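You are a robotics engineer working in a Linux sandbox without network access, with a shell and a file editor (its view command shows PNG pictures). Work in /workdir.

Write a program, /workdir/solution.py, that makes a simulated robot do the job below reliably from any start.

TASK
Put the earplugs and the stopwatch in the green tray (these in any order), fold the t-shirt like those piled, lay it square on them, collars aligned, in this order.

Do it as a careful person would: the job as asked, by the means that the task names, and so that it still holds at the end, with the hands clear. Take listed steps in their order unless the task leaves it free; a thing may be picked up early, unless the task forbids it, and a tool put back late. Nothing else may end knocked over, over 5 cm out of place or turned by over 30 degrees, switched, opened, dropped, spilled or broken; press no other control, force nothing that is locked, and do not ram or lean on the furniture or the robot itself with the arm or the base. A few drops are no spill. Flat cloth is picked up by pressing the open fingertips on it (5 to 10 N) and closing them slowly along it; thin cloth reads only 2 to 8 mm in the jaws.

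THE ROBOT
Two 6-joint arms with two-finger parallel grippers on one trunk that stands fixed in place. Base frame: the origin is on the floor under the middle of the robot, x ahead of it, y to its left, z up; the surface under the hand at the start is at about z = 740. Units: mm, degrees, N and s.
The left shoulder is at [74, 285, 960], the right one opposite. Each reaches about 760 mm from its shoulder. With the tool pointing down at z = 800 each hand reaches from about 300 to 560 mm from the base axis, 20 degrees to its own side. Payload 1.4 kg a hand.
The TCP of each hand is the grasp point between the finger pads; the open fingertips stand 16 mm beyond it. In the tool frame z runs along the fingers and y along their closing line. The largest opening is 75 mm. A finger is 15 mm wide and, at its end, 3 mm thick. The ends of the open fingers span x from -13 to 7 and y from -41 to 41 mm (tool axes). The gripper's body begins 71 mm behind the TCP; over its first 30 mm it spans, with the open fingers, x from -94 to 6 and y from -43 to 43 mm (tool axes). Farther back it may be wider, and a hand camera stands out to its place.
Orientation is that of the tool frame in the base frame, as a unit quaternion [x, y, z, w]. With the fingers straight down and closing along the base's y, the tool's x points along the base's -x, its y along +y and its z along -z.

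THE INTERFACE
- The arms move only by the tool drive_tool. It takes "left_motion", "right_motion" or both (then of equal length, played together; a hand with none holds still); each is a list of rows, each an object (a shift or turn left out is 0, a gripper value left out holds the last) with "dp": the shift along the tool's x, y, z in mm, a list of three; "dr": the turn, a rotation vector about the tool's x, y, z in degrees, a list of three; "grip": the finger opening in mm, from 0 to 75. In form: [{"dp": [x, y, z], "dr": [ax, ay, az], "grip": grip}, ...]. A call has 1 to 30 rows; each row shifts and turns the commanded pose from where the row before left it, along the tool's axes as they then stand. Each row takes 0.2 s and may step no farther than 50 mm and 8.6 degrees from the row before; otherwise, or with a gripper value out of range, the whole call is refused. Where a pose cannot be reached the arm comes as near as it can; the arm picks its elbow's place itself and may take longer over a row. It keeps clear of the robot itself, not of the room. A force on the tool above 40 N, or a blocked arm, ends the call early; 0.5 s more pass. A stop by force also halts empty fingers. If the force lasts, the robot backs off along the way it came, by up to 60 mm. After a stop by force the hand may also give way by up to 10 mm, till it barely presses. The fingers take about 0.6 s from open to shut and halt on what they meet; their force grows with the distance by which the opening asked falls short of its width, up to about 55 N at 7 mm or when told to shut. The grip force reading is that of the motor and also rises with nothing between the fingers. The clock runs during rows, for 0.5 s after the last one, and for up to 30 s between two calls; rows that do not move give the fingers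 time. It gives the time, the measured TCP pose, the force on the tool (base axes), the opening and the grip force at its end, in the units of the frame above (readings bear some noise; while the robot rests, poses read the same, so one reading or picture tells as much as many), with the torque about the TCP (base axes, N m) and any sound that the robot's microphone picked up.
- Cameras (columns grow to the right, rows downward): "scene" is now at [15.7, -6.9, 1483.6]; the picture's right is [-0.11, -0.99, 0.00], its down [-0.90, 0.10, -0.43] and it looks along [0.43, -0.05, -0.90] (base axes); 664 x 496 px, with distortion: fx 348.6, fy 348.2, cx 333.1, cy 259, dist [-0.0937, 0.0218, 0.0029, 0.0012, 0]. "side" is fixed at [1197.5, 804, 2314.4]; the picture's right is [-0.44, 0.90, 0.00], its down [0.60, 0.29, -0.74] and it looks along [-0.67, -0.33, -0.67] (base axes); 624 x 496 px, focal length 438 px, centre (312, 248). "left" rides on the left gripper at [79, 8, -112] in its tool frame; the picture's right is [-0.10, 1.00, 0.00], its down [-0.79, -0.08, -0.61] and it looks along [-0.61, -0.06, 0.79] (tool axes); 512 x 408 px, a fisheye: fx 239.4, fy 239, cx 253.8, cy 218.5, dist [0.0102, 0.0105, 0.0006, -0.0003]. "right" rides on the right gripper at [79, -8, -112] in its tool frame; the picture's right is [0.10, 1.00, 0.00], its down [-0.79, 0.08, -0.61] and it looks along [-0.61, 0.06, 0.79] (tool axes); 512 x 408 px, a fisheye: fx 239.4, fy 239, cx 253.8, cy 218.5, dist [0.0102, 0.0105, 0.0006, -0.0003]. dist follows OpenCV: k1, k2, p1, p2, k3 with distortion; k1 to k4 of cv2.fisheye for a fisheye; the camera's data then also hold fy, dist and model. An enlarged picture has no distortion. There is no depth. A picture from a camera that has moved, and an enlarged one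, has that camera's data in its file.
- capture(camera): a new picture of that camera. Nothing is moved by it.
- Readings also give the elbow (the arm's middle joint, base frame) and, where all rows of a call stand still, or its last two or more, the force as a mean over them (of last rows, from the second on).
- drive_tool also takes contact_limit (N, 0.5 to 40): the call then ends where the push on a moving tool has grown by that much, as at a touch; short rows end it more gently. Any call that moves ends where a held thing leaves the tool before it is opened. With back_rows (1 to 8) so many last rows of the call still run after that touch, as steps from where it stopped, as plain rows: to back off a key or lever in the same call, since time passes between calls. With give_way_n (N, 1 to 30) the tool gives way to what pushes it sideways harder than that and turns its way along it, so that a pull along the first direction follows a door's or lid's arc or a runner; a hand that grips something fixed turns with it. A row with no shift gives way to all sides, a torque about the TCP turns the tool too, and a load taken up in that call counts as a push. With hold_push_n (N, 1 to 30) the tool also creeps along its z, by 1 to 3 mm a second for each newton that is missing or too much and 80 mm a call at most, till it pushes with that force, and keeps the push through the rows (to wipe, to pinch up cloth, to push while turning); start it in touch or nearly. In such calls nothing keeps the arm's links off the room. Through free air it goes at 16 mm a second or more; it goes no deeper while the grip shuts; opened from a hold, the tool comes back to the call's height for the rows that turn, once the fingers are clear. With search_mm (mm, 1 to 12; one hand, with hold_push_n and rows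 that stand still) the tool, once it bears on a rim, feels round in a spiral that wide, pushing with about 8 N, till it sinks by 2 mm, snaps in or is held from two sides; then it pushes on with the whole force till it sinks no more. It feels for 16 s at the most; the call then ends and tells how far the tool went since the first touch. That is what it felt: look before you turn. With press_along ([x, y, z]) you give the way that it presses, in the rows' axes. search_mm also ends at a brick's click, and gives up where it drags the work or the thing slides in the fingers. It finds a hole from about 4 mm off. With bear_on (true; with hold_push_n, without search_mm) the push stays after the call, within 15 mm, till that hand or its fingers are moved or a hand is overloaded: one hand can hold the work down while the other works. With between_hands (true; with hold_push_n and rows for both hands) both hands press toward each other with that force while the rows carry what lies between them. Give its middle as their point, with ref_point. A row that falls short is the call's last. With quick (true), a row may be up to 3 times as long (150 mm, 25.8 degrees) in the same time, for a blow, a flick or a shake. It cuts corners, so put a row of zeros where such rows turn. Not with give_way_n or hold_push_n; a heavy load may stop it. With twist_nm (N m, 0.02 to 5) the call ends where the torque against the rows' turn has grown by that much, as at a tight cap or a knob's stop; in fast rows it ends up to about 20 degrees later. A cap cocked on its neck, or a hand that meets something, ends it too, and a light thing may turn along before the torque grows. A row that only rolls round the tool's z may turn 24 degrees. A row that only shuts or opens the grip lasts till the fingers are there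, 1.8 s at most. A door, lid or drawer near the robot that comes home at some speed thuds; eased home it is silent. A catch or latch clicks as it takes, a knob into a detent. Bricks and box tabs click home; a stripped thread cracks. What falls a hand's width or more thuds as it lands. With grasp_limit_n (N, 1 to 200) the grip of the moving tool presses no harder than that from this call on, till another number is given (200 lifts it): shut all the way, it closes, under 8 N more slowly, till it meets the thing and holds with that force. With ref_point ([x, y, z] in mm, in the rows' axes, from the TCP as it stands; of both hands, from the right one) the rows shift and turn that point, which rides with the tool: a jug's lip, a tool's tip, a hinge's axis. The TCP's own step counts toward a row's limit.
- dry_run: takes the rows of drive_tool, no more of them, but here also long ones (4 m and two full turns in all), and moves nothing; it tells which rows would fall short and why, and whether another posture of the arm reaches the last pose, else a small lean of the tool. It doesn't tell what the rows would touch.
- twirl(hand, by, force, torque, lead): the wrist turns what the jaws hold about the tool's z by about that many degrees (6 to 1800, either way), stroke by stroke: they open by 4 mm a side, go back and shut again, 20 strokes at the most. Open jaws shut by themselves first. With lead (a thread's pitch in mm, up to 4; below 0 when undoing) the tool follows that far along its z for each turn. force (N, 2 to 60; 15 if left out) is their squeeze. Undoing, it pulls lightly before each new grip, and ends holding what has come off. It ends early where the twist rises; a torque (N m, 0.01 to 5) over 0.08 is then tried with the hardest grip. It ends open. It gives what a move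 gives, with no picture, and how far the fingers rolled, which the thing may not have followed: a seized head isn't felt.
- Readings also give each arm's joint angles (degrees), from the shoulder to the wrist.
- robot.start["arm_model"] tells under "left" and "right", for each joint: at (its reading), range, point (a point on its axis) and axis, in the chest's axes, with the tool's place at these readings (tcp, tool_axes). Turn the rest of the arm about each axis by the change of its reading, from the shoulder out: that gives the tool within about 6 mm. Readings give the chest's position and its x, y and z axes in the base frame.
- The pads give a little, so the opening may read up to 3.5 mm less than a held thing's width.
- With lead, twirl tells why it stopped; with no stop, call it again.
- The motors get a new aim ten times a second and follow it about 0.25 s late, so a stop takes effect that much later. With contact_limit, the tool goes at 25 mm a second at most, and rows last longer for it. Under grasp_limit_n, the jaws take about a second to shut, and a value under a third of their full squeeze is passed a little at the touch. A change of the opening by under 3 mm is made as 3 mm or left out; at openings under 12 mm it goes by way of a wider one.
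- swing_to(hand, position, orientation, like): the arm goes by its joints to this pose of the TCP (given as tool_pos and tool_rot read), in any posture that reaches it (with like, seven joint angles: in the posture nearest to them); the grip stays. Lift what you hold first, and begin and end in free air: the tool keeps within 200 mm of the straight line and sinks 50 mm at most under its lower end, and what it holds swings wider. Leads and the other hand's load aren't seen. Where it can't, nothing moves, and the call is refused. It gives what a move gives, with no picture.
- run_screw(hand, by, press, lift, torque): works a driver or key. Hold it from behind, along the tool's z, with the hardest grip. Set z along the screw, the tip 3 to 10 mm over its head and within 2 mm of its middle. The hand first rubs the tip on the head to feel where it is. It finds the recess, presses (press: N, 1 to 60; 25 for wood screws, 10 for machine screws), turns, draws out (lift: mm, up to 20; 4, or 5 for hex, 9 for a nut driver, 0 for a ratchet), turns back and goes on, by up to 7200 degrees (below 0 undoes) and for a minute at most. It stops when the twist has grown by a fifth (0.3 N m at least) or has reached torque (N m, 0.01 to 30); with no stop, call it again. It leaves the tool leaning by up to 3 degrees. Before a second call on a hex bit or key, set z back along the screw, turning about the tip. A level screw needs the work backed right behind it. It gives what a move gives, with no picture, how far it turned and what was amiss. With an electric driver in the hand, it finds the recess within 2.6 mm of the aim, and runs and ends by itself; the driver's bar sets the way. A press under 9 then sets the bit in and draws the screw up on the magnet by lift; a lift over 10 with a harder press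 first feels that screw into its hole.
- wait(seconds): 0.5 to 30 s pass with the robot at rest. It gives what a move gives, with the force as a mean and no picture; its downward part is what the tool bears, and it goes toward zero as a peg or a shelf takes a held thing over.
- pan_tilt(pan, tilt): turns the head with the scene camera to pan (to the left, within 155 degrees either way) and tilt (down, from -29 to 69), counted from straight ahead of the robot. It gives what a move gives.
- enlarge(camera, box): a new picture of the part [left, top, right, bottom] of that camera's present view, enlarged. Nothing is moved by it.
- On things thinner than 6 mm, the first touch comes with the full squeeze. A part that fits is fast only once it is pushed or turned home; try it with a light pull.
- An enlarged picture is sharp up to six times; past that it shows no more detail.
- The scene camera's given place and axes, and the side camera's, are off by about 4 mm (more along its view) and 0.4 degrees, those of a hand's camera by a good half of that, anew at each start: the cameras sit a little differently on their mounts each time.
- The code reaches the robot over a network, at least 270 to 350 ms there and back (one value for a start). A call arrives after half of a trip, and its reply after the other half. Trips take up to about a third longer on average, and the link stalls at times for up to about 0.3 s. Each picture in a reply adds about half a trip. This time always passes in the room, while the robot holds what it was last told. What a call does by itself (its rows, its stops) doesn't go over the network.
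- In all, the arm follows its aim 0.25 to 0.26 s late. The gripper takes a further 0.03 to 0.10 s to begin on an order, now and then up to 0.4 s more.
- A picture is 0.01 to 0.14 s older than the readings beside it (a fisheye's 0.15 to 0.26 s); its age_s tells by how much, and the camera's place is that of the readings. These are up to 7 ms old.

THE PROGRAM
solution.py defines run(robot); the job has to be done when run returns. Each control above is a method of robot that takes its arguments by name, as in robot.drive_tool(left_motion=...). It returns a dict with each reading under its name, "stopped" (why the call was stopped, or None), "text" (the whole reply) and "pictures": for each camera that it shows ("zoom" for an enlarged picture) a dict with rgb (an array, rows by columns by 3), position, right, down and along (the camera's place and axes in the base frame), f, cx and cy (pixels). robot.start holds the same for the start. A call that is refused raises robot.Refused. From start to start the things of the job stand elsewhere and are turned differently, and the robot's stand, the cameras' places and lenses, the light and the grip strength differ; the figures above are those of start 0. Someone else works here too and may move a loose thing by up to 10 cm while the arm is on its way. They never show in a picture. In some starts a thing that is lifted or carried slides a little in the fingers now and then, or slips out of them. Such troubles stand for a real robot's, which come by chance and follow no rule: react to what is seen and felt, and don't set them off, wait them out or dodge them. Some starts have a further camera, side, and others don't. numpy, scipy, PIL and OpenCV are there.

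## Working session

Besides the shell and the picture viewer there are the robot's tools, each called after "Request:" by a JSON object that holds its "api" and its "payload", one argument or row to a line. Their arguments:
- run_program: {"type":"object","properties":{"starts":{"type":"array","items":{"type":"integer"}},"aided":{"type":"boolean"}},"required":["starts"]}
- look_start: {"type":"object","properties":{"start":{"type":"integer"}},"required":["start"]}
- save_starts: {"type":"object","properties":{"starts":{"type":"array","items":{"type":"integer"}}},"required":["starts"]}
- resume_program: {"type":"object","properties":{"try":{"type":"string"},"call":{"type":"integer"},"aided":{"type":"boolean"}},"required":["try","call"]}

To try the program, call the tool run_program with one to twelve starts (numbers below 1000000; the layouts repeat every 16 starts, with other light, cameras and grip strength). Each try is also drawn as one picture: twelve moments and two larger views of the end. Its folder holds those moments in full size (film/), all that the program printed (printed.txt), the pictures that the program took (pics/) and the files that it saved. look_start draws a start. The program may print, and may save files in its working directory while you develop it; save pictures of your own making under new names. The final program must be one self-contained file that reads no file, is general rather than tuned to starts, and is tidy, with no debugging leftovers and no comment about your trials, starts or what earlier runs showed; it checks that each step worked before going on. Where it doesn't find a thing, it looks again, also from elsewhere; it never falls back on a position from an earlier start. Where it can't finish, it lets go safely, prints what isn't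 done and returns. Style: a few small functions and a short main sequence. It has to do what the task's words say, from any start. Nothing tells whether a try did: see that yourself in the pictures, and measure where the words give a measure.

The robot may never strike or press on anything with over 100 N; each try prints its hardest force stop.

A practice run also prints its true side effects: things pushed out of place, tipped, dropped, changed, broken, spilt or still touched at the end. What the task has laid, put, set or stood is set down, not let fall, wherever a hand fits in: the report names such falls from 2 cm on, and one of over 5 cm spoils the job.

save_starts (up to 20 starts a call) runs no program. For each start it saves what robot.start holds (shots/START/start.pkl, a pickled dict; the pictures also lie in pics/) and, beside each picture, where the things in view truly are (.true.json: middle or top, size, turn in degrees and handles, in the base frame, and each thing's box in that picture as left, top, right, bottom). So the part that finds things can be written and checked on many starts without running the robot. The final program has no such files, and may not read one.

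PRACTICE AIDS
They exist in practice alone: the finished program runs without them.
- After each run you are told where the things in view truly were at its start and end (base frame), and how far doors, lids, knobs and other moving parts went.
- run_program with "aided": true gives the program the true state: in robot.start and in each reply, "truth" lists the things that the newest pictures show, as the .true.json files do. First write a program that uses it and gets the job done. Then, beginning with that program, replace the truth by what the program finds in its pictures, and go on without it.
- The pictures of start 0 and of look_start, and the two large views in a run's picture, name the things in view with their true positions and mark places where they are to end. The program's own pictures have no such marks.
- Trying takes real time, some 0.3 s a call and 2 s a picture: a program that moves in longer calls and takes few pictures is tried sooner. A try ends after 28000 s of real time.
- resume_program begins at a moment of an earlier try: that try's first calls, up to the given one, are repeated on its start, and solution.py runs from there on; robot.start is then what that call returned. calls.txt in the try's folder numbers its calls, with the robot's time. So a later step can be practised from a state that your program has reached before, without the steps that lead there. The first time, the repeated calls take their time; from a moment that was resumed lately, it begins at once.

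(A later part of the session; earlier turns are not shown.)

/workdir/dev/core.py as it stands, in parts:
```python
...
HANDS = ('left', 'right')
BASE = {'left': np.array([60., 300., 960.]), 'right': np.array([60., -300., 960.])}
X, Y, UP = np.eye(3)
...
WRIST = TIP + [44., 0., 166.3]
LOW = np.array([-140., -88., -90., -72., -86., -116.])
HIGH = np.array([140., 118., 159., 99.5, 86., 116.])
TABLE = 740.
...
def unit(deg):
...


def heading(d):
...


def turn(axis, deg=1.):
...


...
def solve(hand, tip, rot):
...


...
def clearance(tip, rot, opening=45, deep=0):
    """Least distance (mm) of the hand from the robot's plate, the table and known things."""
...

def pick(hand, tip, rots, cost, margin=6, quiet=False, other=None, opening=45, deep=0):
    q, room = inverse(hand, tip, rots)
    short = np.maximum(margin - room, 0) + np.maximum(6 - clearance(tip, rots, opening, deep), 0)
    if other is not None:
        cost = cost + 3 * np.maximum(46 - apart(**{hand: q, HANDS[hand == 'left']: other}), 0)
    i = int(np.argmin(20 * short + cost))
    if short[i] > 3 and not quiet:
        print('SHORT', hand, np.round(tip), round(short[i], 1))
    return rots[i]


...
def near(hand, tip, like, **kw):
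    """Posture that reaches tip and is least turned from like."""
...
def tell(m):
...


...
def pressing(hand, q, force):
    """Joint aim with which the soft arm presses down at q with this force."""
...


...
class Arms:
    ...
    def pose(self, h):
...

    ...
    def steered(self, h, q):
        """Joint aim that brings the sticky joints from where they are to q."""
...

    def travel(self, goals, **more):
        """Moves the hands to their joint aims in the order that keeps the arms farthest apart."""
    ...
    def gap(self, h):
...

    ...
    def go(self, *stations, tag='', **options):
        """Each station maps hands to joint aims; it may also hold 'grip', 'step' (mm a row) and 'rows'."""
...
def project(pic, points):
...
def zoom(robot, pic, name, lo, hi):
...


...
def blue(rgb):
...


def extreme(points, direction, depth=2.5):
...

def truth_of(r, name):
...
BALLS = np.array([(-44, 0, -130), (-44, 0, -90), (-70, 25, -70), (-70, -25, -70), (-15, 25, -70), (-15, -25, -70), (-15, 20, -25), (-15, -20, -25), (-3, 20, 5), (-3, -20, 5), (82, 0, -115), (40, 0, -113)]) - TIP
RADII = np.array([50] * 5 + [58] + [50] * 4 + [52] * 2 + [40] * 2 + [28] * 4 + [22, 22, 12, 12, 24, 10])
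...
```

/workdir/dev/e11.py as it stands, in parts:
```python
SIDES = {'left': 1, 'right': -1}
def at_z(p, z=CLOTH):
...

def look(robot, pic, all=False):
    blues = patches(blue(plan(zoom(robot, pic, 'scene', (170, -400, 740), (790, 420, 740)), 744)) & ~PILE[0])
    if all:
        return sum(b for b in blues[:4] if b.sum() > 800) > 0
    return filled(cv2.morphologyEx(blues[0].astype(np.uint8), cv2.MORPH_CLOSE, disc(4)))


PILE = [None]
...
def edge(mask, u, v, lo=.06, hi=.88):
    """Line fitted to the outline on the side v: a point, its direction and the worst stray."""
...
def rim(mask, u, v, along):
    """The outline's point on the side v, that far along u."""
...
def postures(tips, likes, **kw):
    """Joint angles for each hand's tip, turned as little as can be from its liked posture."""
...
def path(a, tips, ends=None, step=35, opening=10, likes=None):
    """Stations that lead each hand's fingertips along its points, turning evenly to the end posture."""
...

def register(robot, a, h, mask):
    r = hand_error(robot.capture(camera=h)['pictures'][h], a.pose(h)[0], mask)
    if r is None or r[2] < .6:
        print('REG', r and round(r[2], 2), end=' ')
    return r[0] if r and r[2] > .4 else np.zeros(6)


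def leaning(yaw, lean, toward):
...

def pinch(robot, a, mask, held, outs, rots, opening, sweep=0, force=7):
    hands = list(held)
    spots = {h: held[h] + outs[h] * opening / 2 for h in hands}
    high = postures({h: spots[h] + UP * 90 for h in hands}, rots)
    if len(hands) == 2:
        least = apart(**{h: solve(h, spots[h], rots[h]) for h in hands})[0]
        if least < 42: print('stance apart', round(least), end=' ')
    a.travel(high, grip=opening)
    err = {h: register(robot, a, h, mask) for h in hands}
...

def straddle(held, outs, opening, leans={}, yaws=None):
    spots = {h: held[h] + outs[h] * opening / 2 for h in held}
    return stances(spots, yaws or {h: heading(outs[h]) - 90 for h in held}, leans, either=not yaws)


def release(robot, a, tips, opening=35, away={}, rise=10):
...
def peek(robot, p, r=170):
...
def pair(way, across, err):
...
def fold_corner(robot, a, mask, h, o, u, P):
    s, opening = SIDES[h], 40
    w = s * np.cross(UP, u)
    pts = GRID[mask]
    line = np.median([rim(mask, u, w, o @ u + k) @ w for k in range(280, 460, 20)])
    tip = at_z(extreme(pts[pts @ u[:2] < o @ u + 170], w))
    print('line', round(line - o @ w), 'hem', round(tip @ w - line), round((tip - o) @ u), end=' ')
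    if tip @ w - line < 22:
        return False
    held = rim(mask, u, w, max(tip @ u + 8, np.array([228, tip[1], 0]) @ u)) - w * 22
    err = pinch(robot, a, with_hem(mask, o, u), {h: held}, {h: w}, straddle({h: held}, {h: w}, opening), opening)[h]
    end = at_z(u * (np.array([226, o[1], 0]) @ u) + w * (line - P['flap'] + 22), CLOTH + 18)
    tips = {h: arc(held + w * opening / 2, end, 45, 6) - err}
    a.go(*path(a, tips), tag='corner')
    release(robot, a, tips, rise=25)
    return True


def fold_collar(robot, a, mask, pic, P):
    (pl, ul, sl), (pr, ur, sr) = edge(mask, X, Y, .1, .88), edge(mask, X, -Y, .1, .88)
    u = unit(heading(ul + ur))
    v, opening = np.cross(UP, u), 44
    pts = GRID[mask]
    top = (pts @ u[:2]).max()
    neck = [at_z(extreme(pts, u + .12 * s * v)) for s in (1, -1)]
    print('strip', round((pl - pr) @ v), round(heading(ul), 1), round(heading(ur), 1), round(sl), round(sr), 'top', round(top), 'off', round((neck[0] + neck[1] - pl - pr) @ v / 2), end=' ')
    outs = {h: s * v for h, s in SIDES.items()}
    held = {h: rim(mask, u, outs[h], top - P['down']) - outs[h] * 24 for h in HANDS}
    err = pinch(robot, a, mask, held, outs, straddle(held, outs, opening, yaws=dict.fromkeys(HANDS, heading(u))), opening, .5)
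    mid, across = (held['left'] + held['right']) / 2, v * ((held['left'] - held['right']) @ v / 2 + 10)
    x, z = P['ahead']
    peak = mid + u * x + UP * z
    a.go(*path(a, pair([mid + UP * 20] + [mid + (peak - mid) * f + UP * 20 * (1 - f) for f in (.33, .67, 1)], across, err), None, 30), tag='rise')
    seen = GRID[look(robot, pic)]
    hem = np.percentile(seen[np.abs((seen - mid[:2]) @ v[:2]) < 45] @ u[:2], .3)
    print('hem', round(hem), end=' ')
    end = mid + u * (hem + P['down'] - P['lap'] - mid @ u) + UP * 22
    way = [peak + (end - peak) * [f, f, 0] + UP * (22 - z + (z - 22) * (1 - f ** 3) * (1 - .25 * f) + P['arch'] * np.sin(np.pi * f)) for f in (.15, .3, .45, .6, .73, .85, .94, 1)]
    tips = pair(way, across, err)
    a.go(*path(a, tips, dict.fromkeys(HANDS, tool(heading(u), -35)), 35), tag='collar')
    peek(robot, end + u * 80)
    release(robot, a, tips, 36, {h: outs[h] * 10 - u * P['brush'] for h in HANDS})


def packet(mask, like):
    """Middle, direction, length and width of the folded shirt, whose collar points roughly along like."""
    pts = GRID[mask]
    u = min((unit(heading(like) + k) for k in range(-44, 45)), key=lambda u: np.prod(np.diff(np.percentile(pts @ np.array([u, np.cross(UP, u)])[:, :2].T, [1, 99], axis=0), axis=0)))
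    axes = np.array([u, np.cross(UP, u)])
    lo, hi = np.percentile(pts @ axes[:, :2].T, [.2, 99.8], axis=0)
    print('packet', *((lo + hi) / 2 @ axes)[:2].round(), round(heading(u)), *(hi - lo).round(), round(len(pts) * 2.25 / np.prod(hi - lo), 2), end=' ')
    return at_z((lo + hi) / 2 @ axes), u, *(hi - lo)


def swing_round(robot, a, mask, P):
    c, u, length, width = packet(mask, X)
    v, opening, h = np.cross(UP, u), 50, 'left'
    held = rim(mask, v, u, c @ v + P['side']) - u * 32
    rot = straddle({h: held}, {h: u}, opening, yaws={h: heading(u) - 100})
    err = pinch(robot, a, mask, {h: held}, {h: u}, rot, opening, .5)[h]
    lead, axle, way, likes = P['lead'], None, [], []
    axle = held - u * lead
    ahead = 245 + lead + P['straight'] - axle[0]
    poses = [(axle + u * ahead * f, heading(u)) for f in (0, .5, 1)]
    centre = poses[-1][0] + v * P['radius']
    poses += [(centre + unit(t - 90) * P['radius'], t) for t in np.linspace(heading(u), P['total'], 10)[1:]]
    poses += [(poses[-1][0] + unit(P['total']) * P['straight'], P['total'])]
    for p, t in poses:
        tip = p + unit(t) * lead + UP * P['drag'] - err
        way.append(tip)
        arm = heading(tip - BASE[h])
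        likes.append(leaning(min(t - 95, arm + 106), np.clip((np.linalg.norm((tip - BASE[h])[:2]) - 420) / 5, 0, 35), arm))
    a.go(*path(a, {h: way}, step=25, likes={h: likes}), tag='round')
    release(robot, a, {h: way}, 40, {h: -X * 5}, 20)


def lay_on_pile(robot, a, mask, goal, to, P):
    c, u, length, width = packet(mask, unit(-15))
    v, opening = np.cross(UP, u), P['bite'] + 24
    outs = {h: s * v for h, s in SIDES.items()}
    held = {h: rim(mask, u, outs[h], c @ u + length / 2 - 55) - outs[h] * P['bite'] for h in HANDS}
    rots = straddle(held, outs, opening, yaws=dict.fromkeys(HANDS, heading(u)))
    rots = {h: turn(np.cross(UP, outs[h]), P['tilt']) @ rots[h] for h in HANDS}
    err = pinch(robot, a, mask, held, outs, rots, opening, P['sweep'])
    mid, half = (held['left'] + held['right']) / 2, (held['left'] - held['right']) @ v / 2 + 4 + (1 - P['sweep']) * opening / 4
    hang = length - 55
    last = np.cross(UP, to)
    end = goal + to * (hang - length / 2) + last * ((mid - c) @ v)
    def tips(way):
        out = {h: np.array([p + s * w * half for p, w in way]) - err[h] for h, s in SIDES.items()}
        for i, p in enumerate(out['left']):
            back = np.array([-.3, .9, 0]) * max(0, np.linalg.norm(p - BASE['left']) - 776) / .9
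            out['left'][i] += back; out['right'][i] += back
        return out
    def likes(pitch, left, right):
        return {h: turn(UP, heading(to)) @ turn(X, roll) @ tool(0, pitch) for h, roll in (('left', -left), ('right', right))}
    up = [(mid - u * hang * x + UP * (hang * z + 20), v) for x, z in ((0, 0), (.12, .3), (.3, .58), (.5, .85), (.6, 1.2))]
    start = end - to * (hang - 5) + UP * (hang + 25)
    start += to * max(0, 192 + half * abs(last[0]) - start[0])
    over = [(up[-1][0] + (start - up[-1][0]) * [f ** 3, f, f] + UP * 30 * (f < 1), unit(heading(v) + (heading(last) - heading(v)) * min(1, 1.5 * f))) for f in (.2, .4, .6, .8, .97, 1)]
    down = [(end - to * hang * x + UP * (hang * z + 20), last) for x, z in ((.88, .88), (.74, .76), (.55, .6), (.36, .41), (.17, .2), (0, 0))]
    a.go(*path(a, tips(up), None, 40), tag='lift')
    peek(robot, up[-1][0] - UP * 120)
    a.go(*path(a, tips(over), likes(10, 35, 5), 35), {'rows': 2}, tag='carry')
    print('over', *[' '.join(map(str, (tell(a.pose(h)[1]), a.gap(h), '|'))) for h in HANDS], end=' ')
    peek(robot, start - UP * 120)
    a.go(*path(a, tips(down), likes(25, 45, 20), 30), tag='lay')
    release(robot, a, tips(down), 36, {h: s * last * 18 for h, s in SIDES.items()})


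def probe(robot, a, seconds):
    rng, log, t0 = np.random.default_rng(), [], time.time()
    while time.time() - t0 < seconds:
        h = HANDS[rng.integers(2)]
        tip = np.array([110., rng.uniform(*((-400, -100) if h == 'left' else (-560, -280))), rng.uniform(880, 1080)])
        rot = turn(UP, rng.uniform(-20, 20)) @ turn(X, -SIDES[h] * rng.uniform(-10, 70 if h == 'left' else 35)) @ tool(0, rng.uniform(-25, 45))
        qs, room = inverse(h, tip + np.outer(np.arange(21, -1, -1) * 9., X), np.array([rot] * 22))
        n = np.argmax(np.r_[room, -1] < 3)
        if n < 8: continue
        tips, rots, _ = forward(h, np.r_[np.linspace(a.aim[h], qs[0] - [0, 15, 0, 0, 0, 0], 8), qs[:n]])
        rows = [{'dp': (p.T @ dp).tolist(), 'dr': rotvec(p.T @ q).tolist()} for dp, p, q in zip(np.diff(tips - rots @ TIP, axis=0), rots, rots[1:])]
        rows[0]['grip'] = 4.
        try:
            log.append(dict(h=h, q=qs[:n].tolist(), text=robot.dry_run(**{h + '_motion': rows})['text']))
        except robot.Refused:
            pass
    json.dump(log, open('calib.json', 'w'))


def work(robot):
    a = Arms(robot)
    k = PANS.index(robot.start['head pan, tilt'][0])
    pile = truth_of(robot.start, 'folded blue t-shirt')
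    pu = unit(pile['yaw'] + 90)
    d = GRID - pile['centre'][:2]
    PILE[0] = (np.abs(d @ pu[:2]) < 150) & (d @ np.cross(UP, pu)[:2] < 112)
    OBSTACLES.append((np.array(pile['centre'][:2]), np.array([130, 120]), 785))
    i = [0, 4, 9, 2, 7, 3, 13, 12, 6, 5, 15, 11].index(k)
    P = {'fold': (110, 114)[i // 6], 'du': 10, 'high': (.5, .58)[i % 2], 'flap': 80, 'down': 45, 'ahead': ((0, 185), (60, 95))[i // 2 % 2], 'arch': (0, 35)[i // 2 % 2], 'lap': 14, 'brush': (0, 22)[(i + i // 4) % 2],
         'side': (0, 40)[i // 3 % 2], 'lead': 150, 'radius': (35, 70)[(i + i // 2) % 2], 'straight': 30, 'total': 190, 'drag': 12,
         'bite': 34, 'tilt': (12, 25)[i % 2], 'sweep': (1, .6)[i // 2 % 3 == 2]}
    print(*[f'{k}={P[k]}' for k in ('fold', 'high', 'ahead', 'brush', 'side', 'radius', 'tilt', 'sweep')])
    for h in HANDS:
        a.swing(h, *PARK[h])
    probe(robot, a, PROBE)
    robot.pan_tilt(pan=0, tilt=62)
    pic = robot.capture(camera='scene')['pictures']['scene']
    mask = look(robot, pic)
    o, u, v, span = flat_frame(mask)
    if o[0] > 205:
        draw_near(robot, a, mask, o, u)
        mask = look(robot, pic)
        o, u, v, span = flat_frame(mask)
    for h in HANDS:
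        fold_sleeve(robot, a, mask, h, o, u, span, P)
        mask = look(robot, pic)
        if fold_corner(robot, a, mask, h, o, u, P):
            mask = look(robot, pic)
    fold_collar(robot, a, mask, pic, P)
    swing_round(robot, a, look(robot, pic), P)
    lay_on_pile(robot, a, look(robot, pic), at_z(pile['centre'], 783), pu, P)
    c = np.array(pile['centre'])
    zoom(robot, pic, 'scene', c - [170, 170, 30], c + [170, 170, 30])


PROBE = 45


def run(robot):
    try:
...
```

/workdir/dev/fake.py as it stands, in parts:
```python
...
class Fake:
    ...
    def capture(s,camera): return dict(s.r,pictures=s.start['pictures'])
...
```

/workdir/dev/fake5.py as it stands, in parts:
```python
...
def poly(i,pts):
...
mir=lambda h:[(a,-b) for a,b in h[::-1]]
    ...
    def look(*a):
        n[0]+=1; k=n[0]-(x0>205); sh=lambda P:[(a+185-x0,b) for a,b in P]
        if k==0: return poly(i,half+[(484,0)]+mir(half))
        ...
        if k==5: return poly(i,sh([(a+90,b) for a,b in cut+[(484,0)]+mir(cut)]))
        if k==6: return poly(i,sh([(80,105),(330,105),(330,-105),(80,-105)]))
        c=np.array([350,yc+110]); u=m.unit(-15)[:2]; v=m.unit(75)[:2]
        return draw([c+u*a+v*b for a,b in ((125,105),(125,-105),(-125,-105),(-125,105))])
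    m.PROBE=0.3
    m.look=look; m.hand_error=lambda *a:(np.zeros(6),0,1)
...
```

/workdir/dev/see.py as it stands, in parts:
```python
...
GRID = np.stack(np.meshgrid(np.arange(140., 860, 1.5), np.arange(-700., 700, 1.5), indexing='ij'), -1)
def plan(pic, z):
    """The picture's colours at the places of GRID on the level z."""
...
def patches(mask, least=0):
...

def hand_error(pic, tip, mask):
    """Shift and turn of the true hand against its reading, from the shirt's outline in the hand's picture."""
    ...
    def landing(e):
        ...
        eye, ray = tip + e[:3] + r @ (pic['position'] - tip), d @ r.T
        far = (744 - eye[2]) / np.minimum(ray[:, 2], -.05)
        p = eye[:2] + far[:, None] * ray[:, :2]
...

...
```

```bash
cd /workdir/dev; cp core.py core4.py; python3 - <<'E'
c=open('core.py').read()
c=c.replace("LOW = np.array([-140.,","LOW = np.array([-88.,").replace("HIGH = np.array([140.,","HIGH = np.array([88.,")
c=c.replace('''    short = np.maximum(margin - room, 0) + np.maximum(6 - clearance(tip, rots, opening, deep), 0)
''','''    short = np.maximum(margin - room, 0) + np.maximum(6 - np.minimum(clearance(tip, rots, opening, deep), elbow_room(hand, q, tip, rots)), 0)
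''')
c=c.replace('''def pick(''','''def elbow_room(hand, q, tip, rots):
    """Distance (mm) by which the hand and its camera clear their own upper arm."""
    slope = np.radians(q[:, 1:2])
    arm = (unit(q[:, 0]) * np.sin(slope) + UP * np.cos(slope))[:, None]
    parts = tip + BALLS[2:11] @ rots.transpose(0, 2, 1) - (BASE[hand] + 20 * unit(q[:, 0]))[:, None]
    along = (parts * arm).sum(-1, keepdims=True).clip(0, 264)
    return (np.linalg.norm(parts - along * arm, axis=-1) - RADII[-10:-1] - ([60] * 8 + [40])).min(1)


def pick(''')
open('core.py','w').write(c)
v=open('see.py').read()
v=v.replace("def hand_error(pic, tip, mask):","def hand_error(pic, tip, mask, z=744):").replace("far = (744 - eye[2])","far = (z - eye[2])")
v+='''

def edge_ahead(pic, point, out, z):
    """How far along out from point the cloth's edge lies, as the hand's camera shows it."""
    steps, side = np.arange(-35., 40), np.cross(UP, out)
    side = side * np.sign((pic['position'] - point) @ side)
    places = [point[0], point[1], z] + steps[:, None] * out + np.arange(4, 25, 4)[:, None, None] * side
    uv = project(pic, places).astype(np.float32)
    r, g, b = np.moveaxis(cv2.remap(cv2.GaussianBlur(pic['rgb'], (0, 0), 1), uv[..., 0], uv[..., 1], cv2.INTER_LINEAR).astype(float), -1, 0)
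    cloth = ((b - r) / (b + r + 12) > .2).mean(0) - .5
    return steps[np.argmax(np.cumsum(cloth))] + .5
'''
open('see.py','w').write(v)
s=open('e11.py').read()
s=s.replace('''def look(robot, pic, all=False):
    blues = patches(blue(plan(zoom(robot, pic, 'scene', (170, -400, 740), (790, 420, 740)), 744)) & ~PILE[0])
    if all:
        return sum(b for b in blues[:4] if b.sum() > 800) > 0
''','''def look(robot, pic, z=744):
    blues = patches(blue(plan(zoom(robot, pic, 'scene', (170, -400, 740), (790, 420, 740)), z)) & ~PILE[0])
''')
s=s.replace("def register(robot, a, h, mask):","def register(robot, a, h, mask, z):").replace("a.pose(h)[0], mask)\n    if r is None","a.pose(h)[0], mask, z)\n    if r is None")
a=s.index('def pinch('); b=s.index('def straddle(')
s=s[:a]+'''def pinch(robot, a, mask, held, outs, rots, opening, sweep=0, force=7, bite=None):
    hands = list(held)
    spots = {h: held[h] + outs[h] * opening / 2 for h in hands}
    high = postures({h: spots[h] + UP * 90 for h in hands}, rots)
    a.travel(high, grip=opening)
    err = {h: register(robot, a, h, mask, 753 if bite else 744) for h in hands}
    touch = {h: spots[h] - err[h][:3] + UP * (1 + 9 * abs(rots[h][2, 0]) + 3 * bool(bite)) for h in hands}
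    for h in hands:
        fixed = turn(-.7 * err[h][3:]) @ rots[h]
        other = [solve(o, touch[o], rots[o]) for o in hands if o != h]
        rots[h] = near(h, touch[h], fixed, opening=opening, deep=28, margin=3, other=other[0] if other else None)
    above = lambda h, z: solve(h, touch[h] + UP * z, rots[h])
    a.go({**{h: above(h, 36 if bite else 26) for h in hands}, 'step': 30}, tag='hover')
    if bite:
        for h in hands:
            mark = touch[h] + outs[h] * (bite - opening / 2)
            off = edge_ahead(robot.capture(camera=h)['pictures'][h], mark, outs[h], touch[h][2] + 8)
            print('s%+.0f' % off, end=' ')
            touch[h] = touch[h] + outs[h] * np.clip(off, -15, 15)
    a.go({**{h: a.steered(h, above(h, 24 if bite else 16)) for h in hands}, 'rows': 2}, tag='low')
    low = {h: (a.pose(h)[0] - touch[h]).round() for h in hands}
    land = {h: a.steered(h, above(h, -3)) for h in hands}
    a.go({**land, 'rows': 2}, {**{h: land[h] + pressing(h, above(h, 0), force) - above(h, 0) for h in hands}, 'rows': 2}, tag='press')
    for h in hands:
        if max(abs(err[h][:3]).max(), abs(a.pose(h)[0] - touch[h]).max()) > 12:
            print(h[0], 'e', *err[h][:3].round().astype(int), 'at', *(a.pose(h)[0] - touch[h]).round().astype(int), end=' | ')
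        if bite: robot.capture(camera=h)
    inward = {h: solve(h, touch[h] - outs[h] * sweep * opening / 2, rots[h]) - above(h, 0) for h in hands}
    a.go(*[{**{h: a.aim[h] + inward[h] * min(1, 1.1 * (1 - g / opening)) + [0, 0, 0, 0, 0, .3 * (-1) ** i] for h in hands}, 'grip': g} for i, g in enumerate([*np.linspace(opening, 13, 6)[1:], 0, 0, 0])], tag='close')
    print('gap', *[a.gap(h) for h in hands], end=' ')
    return {h: spots[h] - touch[h] + UP * (touch[h] - spots[h] + err[h][:3])[2] for h in hands}


'''+s[b:]
a=s.index('def fold_collar('); b=s.index('def packet(')
s=s[:a]+'''def hem_line(mask, mid, u):
    seen = GRID[mask]
    return np.percentile(seen[np.abs((seen - mid[:2]) @ np.cross(UP, u)[:2]) < 60] @ u[:2], .3)


def fold_collar(robot, a, mask, pic, P):
    (pl, ul, sl), (pr, ur, sr) = edge(mask, X, Y, .1, .88), edge(mask, X, -Y, .1, .88)
    u = unit(heading(ul + ur))
    v, opening = np.cross(UP, u), 46
    pts = GRID[mask]
    top = (pts @ u[:2]).max()
    neck = [at_z(extreme(pts, u + .12 * s * v)) for s in (1, -1)]
    print('strip', round((pl - pr) @ v), round(heading(ul), 1), round(heading(ur), 1), 'top', round(top), 'off', round((neck[0] + neck[1] - pl - pr) @ v / 2), end=' ')
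    outs = {h: unit(heading(u) + s * P['ang']) for h, s in SIDES.items()}
    held = {h: rim(mask, u, s * v, top - P['down']) - s * v * 26 for h, s in SIDES.items()}
    yaws = {h: heading(outs[h]) - 90 * s for h, s in SIDES.items()}
    err = pinch(robot, a, mask, held, outs, straddle(held, outs, opening, yaws=yaws), opening, .8)
    mid, across = (held['left'] + held['right']) / 2, v * ((held['left'] - held['right']) @ v / 2 + P['taut'])
    def likes(share, lean, toward):
        return {h: leaning(yaws[h] - s * 2 * P['ang'] * P['yaw'] * share, lean, -s * toward) for h, s in SIDES.items()}
    a.go(*path(a, pair([mid + UP * z for z in (20, 75, 130, 185)], across, err), likes(.3, 45, 25), 30), tag='rise')
    hem = hem_line(look(robot, pic), mid, u)
    print('hem', round(hem), end=' ')
    reach = 487 / 2 - (P['down'] - 13) - 6
    def way(hem, angles):
        hinge = mid + u * (hem + P['down'] - 13 + reach - P['lap'] - mid @ u)
        return pair([hinge + u * reach * np.cos(t) + UP * max(22, reach * P['arch'] * np.sin(t)) for t in np.radians(angles)], across, err)
    a.go(*path(a, way(hem, [75, 90, 105, 120, 133]), likes(.8, 25, 80), 30), tag='over')
    hem = hem_line(look(robot, pic), mid, u)
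    print(round(hem), end=' ')
    tips = way(hem, [145, 157, 168, 180])
    a.go(*path(a, tips, likes(1, 22, 110), 25), tag='collar')
    print(*[tell(a.pose(h)[1]) for h in HANDS], end=' ')
    peek(robot, tips['left'][-1] + u * 80 - across)
    release(robot, a, tips, 40, {h: s * v * 14 - u * 14 for h, s in SIDES.items()})


'''+s[b:]
a=s.index('def lay_on_pile('); b=s.index("    hang = length - 55")
s=s[:a]+'''def take_packet(robot, a, mask, P):
    c, u, length, width = packet(mask, unit(-5))
    v, opening = np.cross(UP, u), P['bite'] + 10
    outs = {h: s * v for h, s in SIDES.items()}
    held = {h: rim(mask, u, outs[h], c @ u + length / 2 - 55) - outs[h] * P['bite'] for h in HANDS}
    rots = straddle(held, outs, opening, yaws=dict.fromkeys(HANDS, heading(u)))
    rots = {h: turn(np.cross(UP, outs[h]), P['tilt']) @ rots[h] for h in HANDS}
    print('T%d B%d F%d' % (P['tilt'], P['bite'], P['force']), end=' ')
    err = pinch(robot, a, mask, held, outs, rots, opening, 1, P['force'], P['bite'])
    return c, u, v, length, (held['left'] + held['right']) / 2, (held['left'] - held['right']) @ v / 2 + 6, err


def heights(robot):
    t = truth_of(robot.capture(camera='scene'), 'blue t-shirt')
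    print('z', *[int(p[2] - 742) for p in t['own_corners'][:2] + [t['neck']]], end=' ')


def trial(robot, a, mask, P):
    c, u, v, length, mid, half, err = take_packet(robot, a, mask, P)
    a.go(*path(a, pair([mid + UP * 25, mid + UP * 90 - u * 20], v * half, err), None, 30), tag='try')
    heights(robot)
    tips = pair([mid + UP * 50 - u * 5, mid + UP * 18], v * half, err)
    a.go(*path(a, tips, None, 30), tag='back')
    release(robot, a, tips, 50, {h: s * v * P['iron'] for h, s in SIDES.items()}, 2)


def lay_on_pile(robot, a, mask, goal, to, P):
    c, u, v, length, mid, half, err = take_packet(robot, a, mask, P)
'''+s[b:]
s=s.replace("    peek(robot, up[-1][0] - UP * 120)\n","    heights(robot)\n")
s=s.replace("release(robot, a, tips(down), 36, {h: s * last * 18 for h, s in SIDES.items()})","release(robot, a, tips(down), 50, {h: s * last * P['iron'] * (.8, 1)[s < 0] for h, s in SIDES.items()}, 2)")
a=s.index('def probe('); b=s.index('def work(')
s=s[:a]+s[b:]
a=s.index("    P = {'fold'"); b=s.index("    for h in HANDS:\n        a.swing")
s=s[:a]+'''    P = {'fold': 111, 'du': (10, 14)[i // 6], 'high': .52, 'flap': 80, 'down': (38, 44)[i // 4 % 2], 'ang': (55, 70)[i % 2], 'yaw': (.65, .95)[i // 2 % 2], 'taut': 10, 'lap': 4, 'arch': (.95, .85)[i // 3 % 2],
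         'side': 0, 'lead': 150, 'radius': 45, 'straight': 30, 'total': 200, 'drag': 12, 'iron': (45, 25)[(i + i // 2) % 2]}
    print(*[f'{k}={P[k]}' for k in ('du', 'down', 'ang', 'yaw', 'arch', 'iron')])
'''+s[b:]
s=s.replace("    probe(robot, a, PROBE)\n","")
a=s.index("    swing_round(robot, a, look"); b=s.index("    c = np.array(pile['centre'])")
s=s[:a]+'''    swing_round(robot, a, look(robot, pic, 753), P)
    variant = lambda j: {**P, 'tilt': (0, 4, 8)[(i + j) % 3], 'bite': (38, 52)[(i // 3 + j) % 2], 'force': (5, 9)[(i // 6 + j // 2) % 2]}
    for j in range(2):
        trial(robot, a, look(robot, pic, 753), variant(j))
    lay_on_pile(robot, a, look(robot, pic, 753), at_z(pile['centre'], 783), pu, variant(2))
'''+s[b:]
s=s.replace("PROBE = 45\n\n\n","")
s=s.replace("    print('line', round(line - o @ w), 'hem', round(tip @ w - line), round((tip - o) @ u), end=' ')","    print('line', round(line - o @ w), round(tip @ w - line), end=' ')")
s=s.replace("    a.go(*path(a, {h: way}, step=25, likes={h: likes}), tag='round')","    if a.gap(h) < 2.5: print('WEAK', end=' ')\n    a.go(*path(a, {h: way}, step=25, likes={h: likes}), tag='round')")
s=s.replace("err = pinch(robot, a, mask, {h: held}, {h: u}, rot, opening, .5)[h]","err = pinch(robot, a, mask, {h: held}, {h: u}, rot, opening, .5, 7, 36)[h]").replace("c @ v + P['side']) - u * 32","c @ v + P['side']) - u * 36")
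open('e12.py','w').write(s)
f=open('fake5.py').read()
f=f.replace("        if k==6: return","        if k==6: return poly(i,sh([(a+90,b) for a,b in cut+[(484,0)]+mir(cut)]))\n        if k==7: return").replace("m.PROBE=0.3","m.edge_ahead=lambda *a:0; m.heights=lambda *a:0").replace("m.unit(-15)","m.unit(-5)").replace("m.unit(75)","m.unit(85)").replace("yc+110","yc+70")
open('fake6.py','w').write(f)
E
cat core.py see.py e12.py > ../solution.py; cd /tmp; time (python3 /workdir/dev/fake6.py 0 12 7 > o1.txt 2>&1 & python3 /workdir/dev/fake6.py 3 2 9 > o2.txt 2>&1; wait); cat o1.txt o2.txt | sed -E 's/[lr] e 0 0 0 at [-0-9 ]+\| //g'
```

```text
== 0
du=10 down=38 ang=55 yaw=0.65 arch=0.95 iron=45
gap 4 
line 106 -1 gap 4 
line 104 54 gap 4 
strip 210 2.1 2.1 top 682 off 0 gap 4 4 hem 272 272 y-106 l23 t-110 y110 l21 t112 
packet 390.0 -72.0 0 254.0 216.0 0.97 s+0 gap 4 
packet 350.0 0.0 -4 251.0 212.0 1.0 T0 B38 F5 s+0 s+0 gap 4 4 end r y-4 l3 t-136 3 -3 -9 4 | 
packet 350.0 0.0 -4 251.0 212.0 1.0 T4 B52 F5 s+0 s+0 gap 4 4 end r y-4 l3 t141 3 -3 -9 4 | 
packet 350.0 0.0 -4 251.0 212.0 1.0 T8 B38 F9 s+0 s+0 gap 4 4 over y18 l78 t-113 4 | y-0 l11 t5 4 | end l y-5 l63 t-54 -4 1 -13 4 | 
T 196
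== 12
du=14 down=44 ang=70 yaw=0.95 arch=0.95 iron=45
gap 4 
line 105 -1 gap 4 
line 105 54 gap 4 
strip 210 2.1 2.1 top 684 off 0 gap 4 4 hem 274 274 y-150 l23 t-113 y147 l16 t95 
packet 390.0 -22.0 0 254.0 216.0 0.97 s+0 gap 4 
packet 350.0 50.0 -6 251.0 211.0 1.0 T4 B38 F9 s+0 s+0 gap 4 4 end r y-6 l3 t-175 2 -4 -10 4 | 
packet 350.0 50.0 -6 251.0 211.0 1.0 T8 B52 F9 s+0 s+0 gap 4 4 end r y-6 l4 t129 2 -3 -10 4 | 
packet 350.0 50.0 -6 251.0 211.0 1.0 T0 B38 F5 s+0 s+0 gap 4 4 over y-4 l55 t-104 4 | y-4 l13 t8 4 | end l y-5 l53 t-59 9 1 -5 4 | 
T 197
== 7
du=10 down=44 ang=55 yaw=0.65 arch=0.85 iron=45
gap 4 
line 105 -1 gap 4 end r y21 l25 t23 -7 4 -16 4 | 
line 105 54 gap 4 
strip 210 2.1 2.1 top 684 off 0 gap 4 4 hem 274 274 y-106 l23 t-111 y110 l23 t110 
packet 390.0 -22.0 0 254.0 216.0 0.97 s+0 gap 4 
packet 350.0 50.0 -6 251.0 211.0 1.0 T4 B52 F5 s+0 s+0 gap 4 4 end r y-6 l2 t151 2 -4 -11 4 | 
packet 350.0 50.0 -6 251.0 211.0 1.0 T8 B38 F5 s+0 s+0 gap 4 4 end r y-6 l5 t107 2 -3 -10 4 | 
packet 350.0 50.0 -6 251.0 211.0 1.0 T0 B52 F9 s+0 s+0 gap 4 4 over y14 l58 t-110 4 | y9 l12 t14 4 | 
T 195
== 3
du=10 down=44 ang=70 yaw=0.65 arch=0.85 iron=25
gap 4 
line 106 -1 gap 4 
line 104 54 gap 4 
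strip 210 2.1 2.1 top 688 off 0 gap 4 4 hem 278 278 y-110 l21 t-111 y114 l23 t112 
packet 390.0 78.0 0 254.0 216.0 0.97 s+0 gap 4 
packet 350.0 150.0 -4 251.0 212.0 1.0 T8 B52 F5 s+0 s+0 gap 4 4 end r y-4 l17 t9 -2 -5 -14 4 | 
packet 350.0 150.0 -4 251.0 212.0 1.0 T0 B38 F5 s+0 s+0 gap 4 4 end r y-4 l15 t-15 -2 -5 -14 4 | 
packet 350.0 150.0 -4 251.0 212.0 1.0 T4 B52 F9 s+0 s+0 gap 4 4 over y-2 l38 t-74 4 | y-1 l16 t10 4 | 
T 199
== 2
du=10 down=38 ang=70 yaw=0.95 arch=0.85 iron=45
gap 4 
line 106 -1 gap 4 
line 104 54 gap 4 
strip 210 2.1 2.1 top 682 off 0 gap 4 4 hem 272 272 y-150 l23 t-112 y140 l13 t89 
packet 390.0 -72.0 0 254.0 216.0 0.97 s+0 gap 4 
packet 350.0 0.0 -4 251.0 212.0 1.0 T0 B52 F5 s+0 s+0 gap 4 4 end r y-4 l3 t-135 3 -3 -9 4 | 
packet 350.0 0.0 -4 251.0 212.0 1.0 T4 B38 F5 s+0 s+0 gap 4 4 
packet 350.0 0.0 -4 251.0 212.0 1.0 T8 B52 F9 s+0 s+0 gap 4 4 over y-26 l61 t-103 4 | y-9 l11 t3 4 | 
T 196
== 9
du=10 down=38 ang=55 yaw=0.95 arch=0.95 iron=25
gap 4 
line 106 -1 gap 4 
line 104 54 gap 4 
strip 210 2.1 2.1 top 688 off 0 gap 4 4 hem 278 278 y-135 l19 t-110 y141 l23 t112 
packet 390.0 78.0 0 254.0 216.0 0.97 s+0 gap 4 
packet 350.0 150.0 -4 251.0 212.0 1.0 T8 B38 F5 s+0 s+0 gap 4 4 end r y-4 l15 t11 -2 -5 -14 4 | 
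packet 350.0 150.0 -4 251.0 212.0 1.0 T0 B52 F5 s+0 s+0 gap 4 4 end r y-3 l17 t-14 -1 -5 -15 4 | 
packet 350.0 150.0 -4 251.0 212.0 1.0 T4 B38 F9 s+0 s+0 gap 4 4 over y6 l38 t-66 4 | y6 l13 t20 4 | 
T 200
real	0m53.094s
user	1m38.482s
sys	0m3.279s
```

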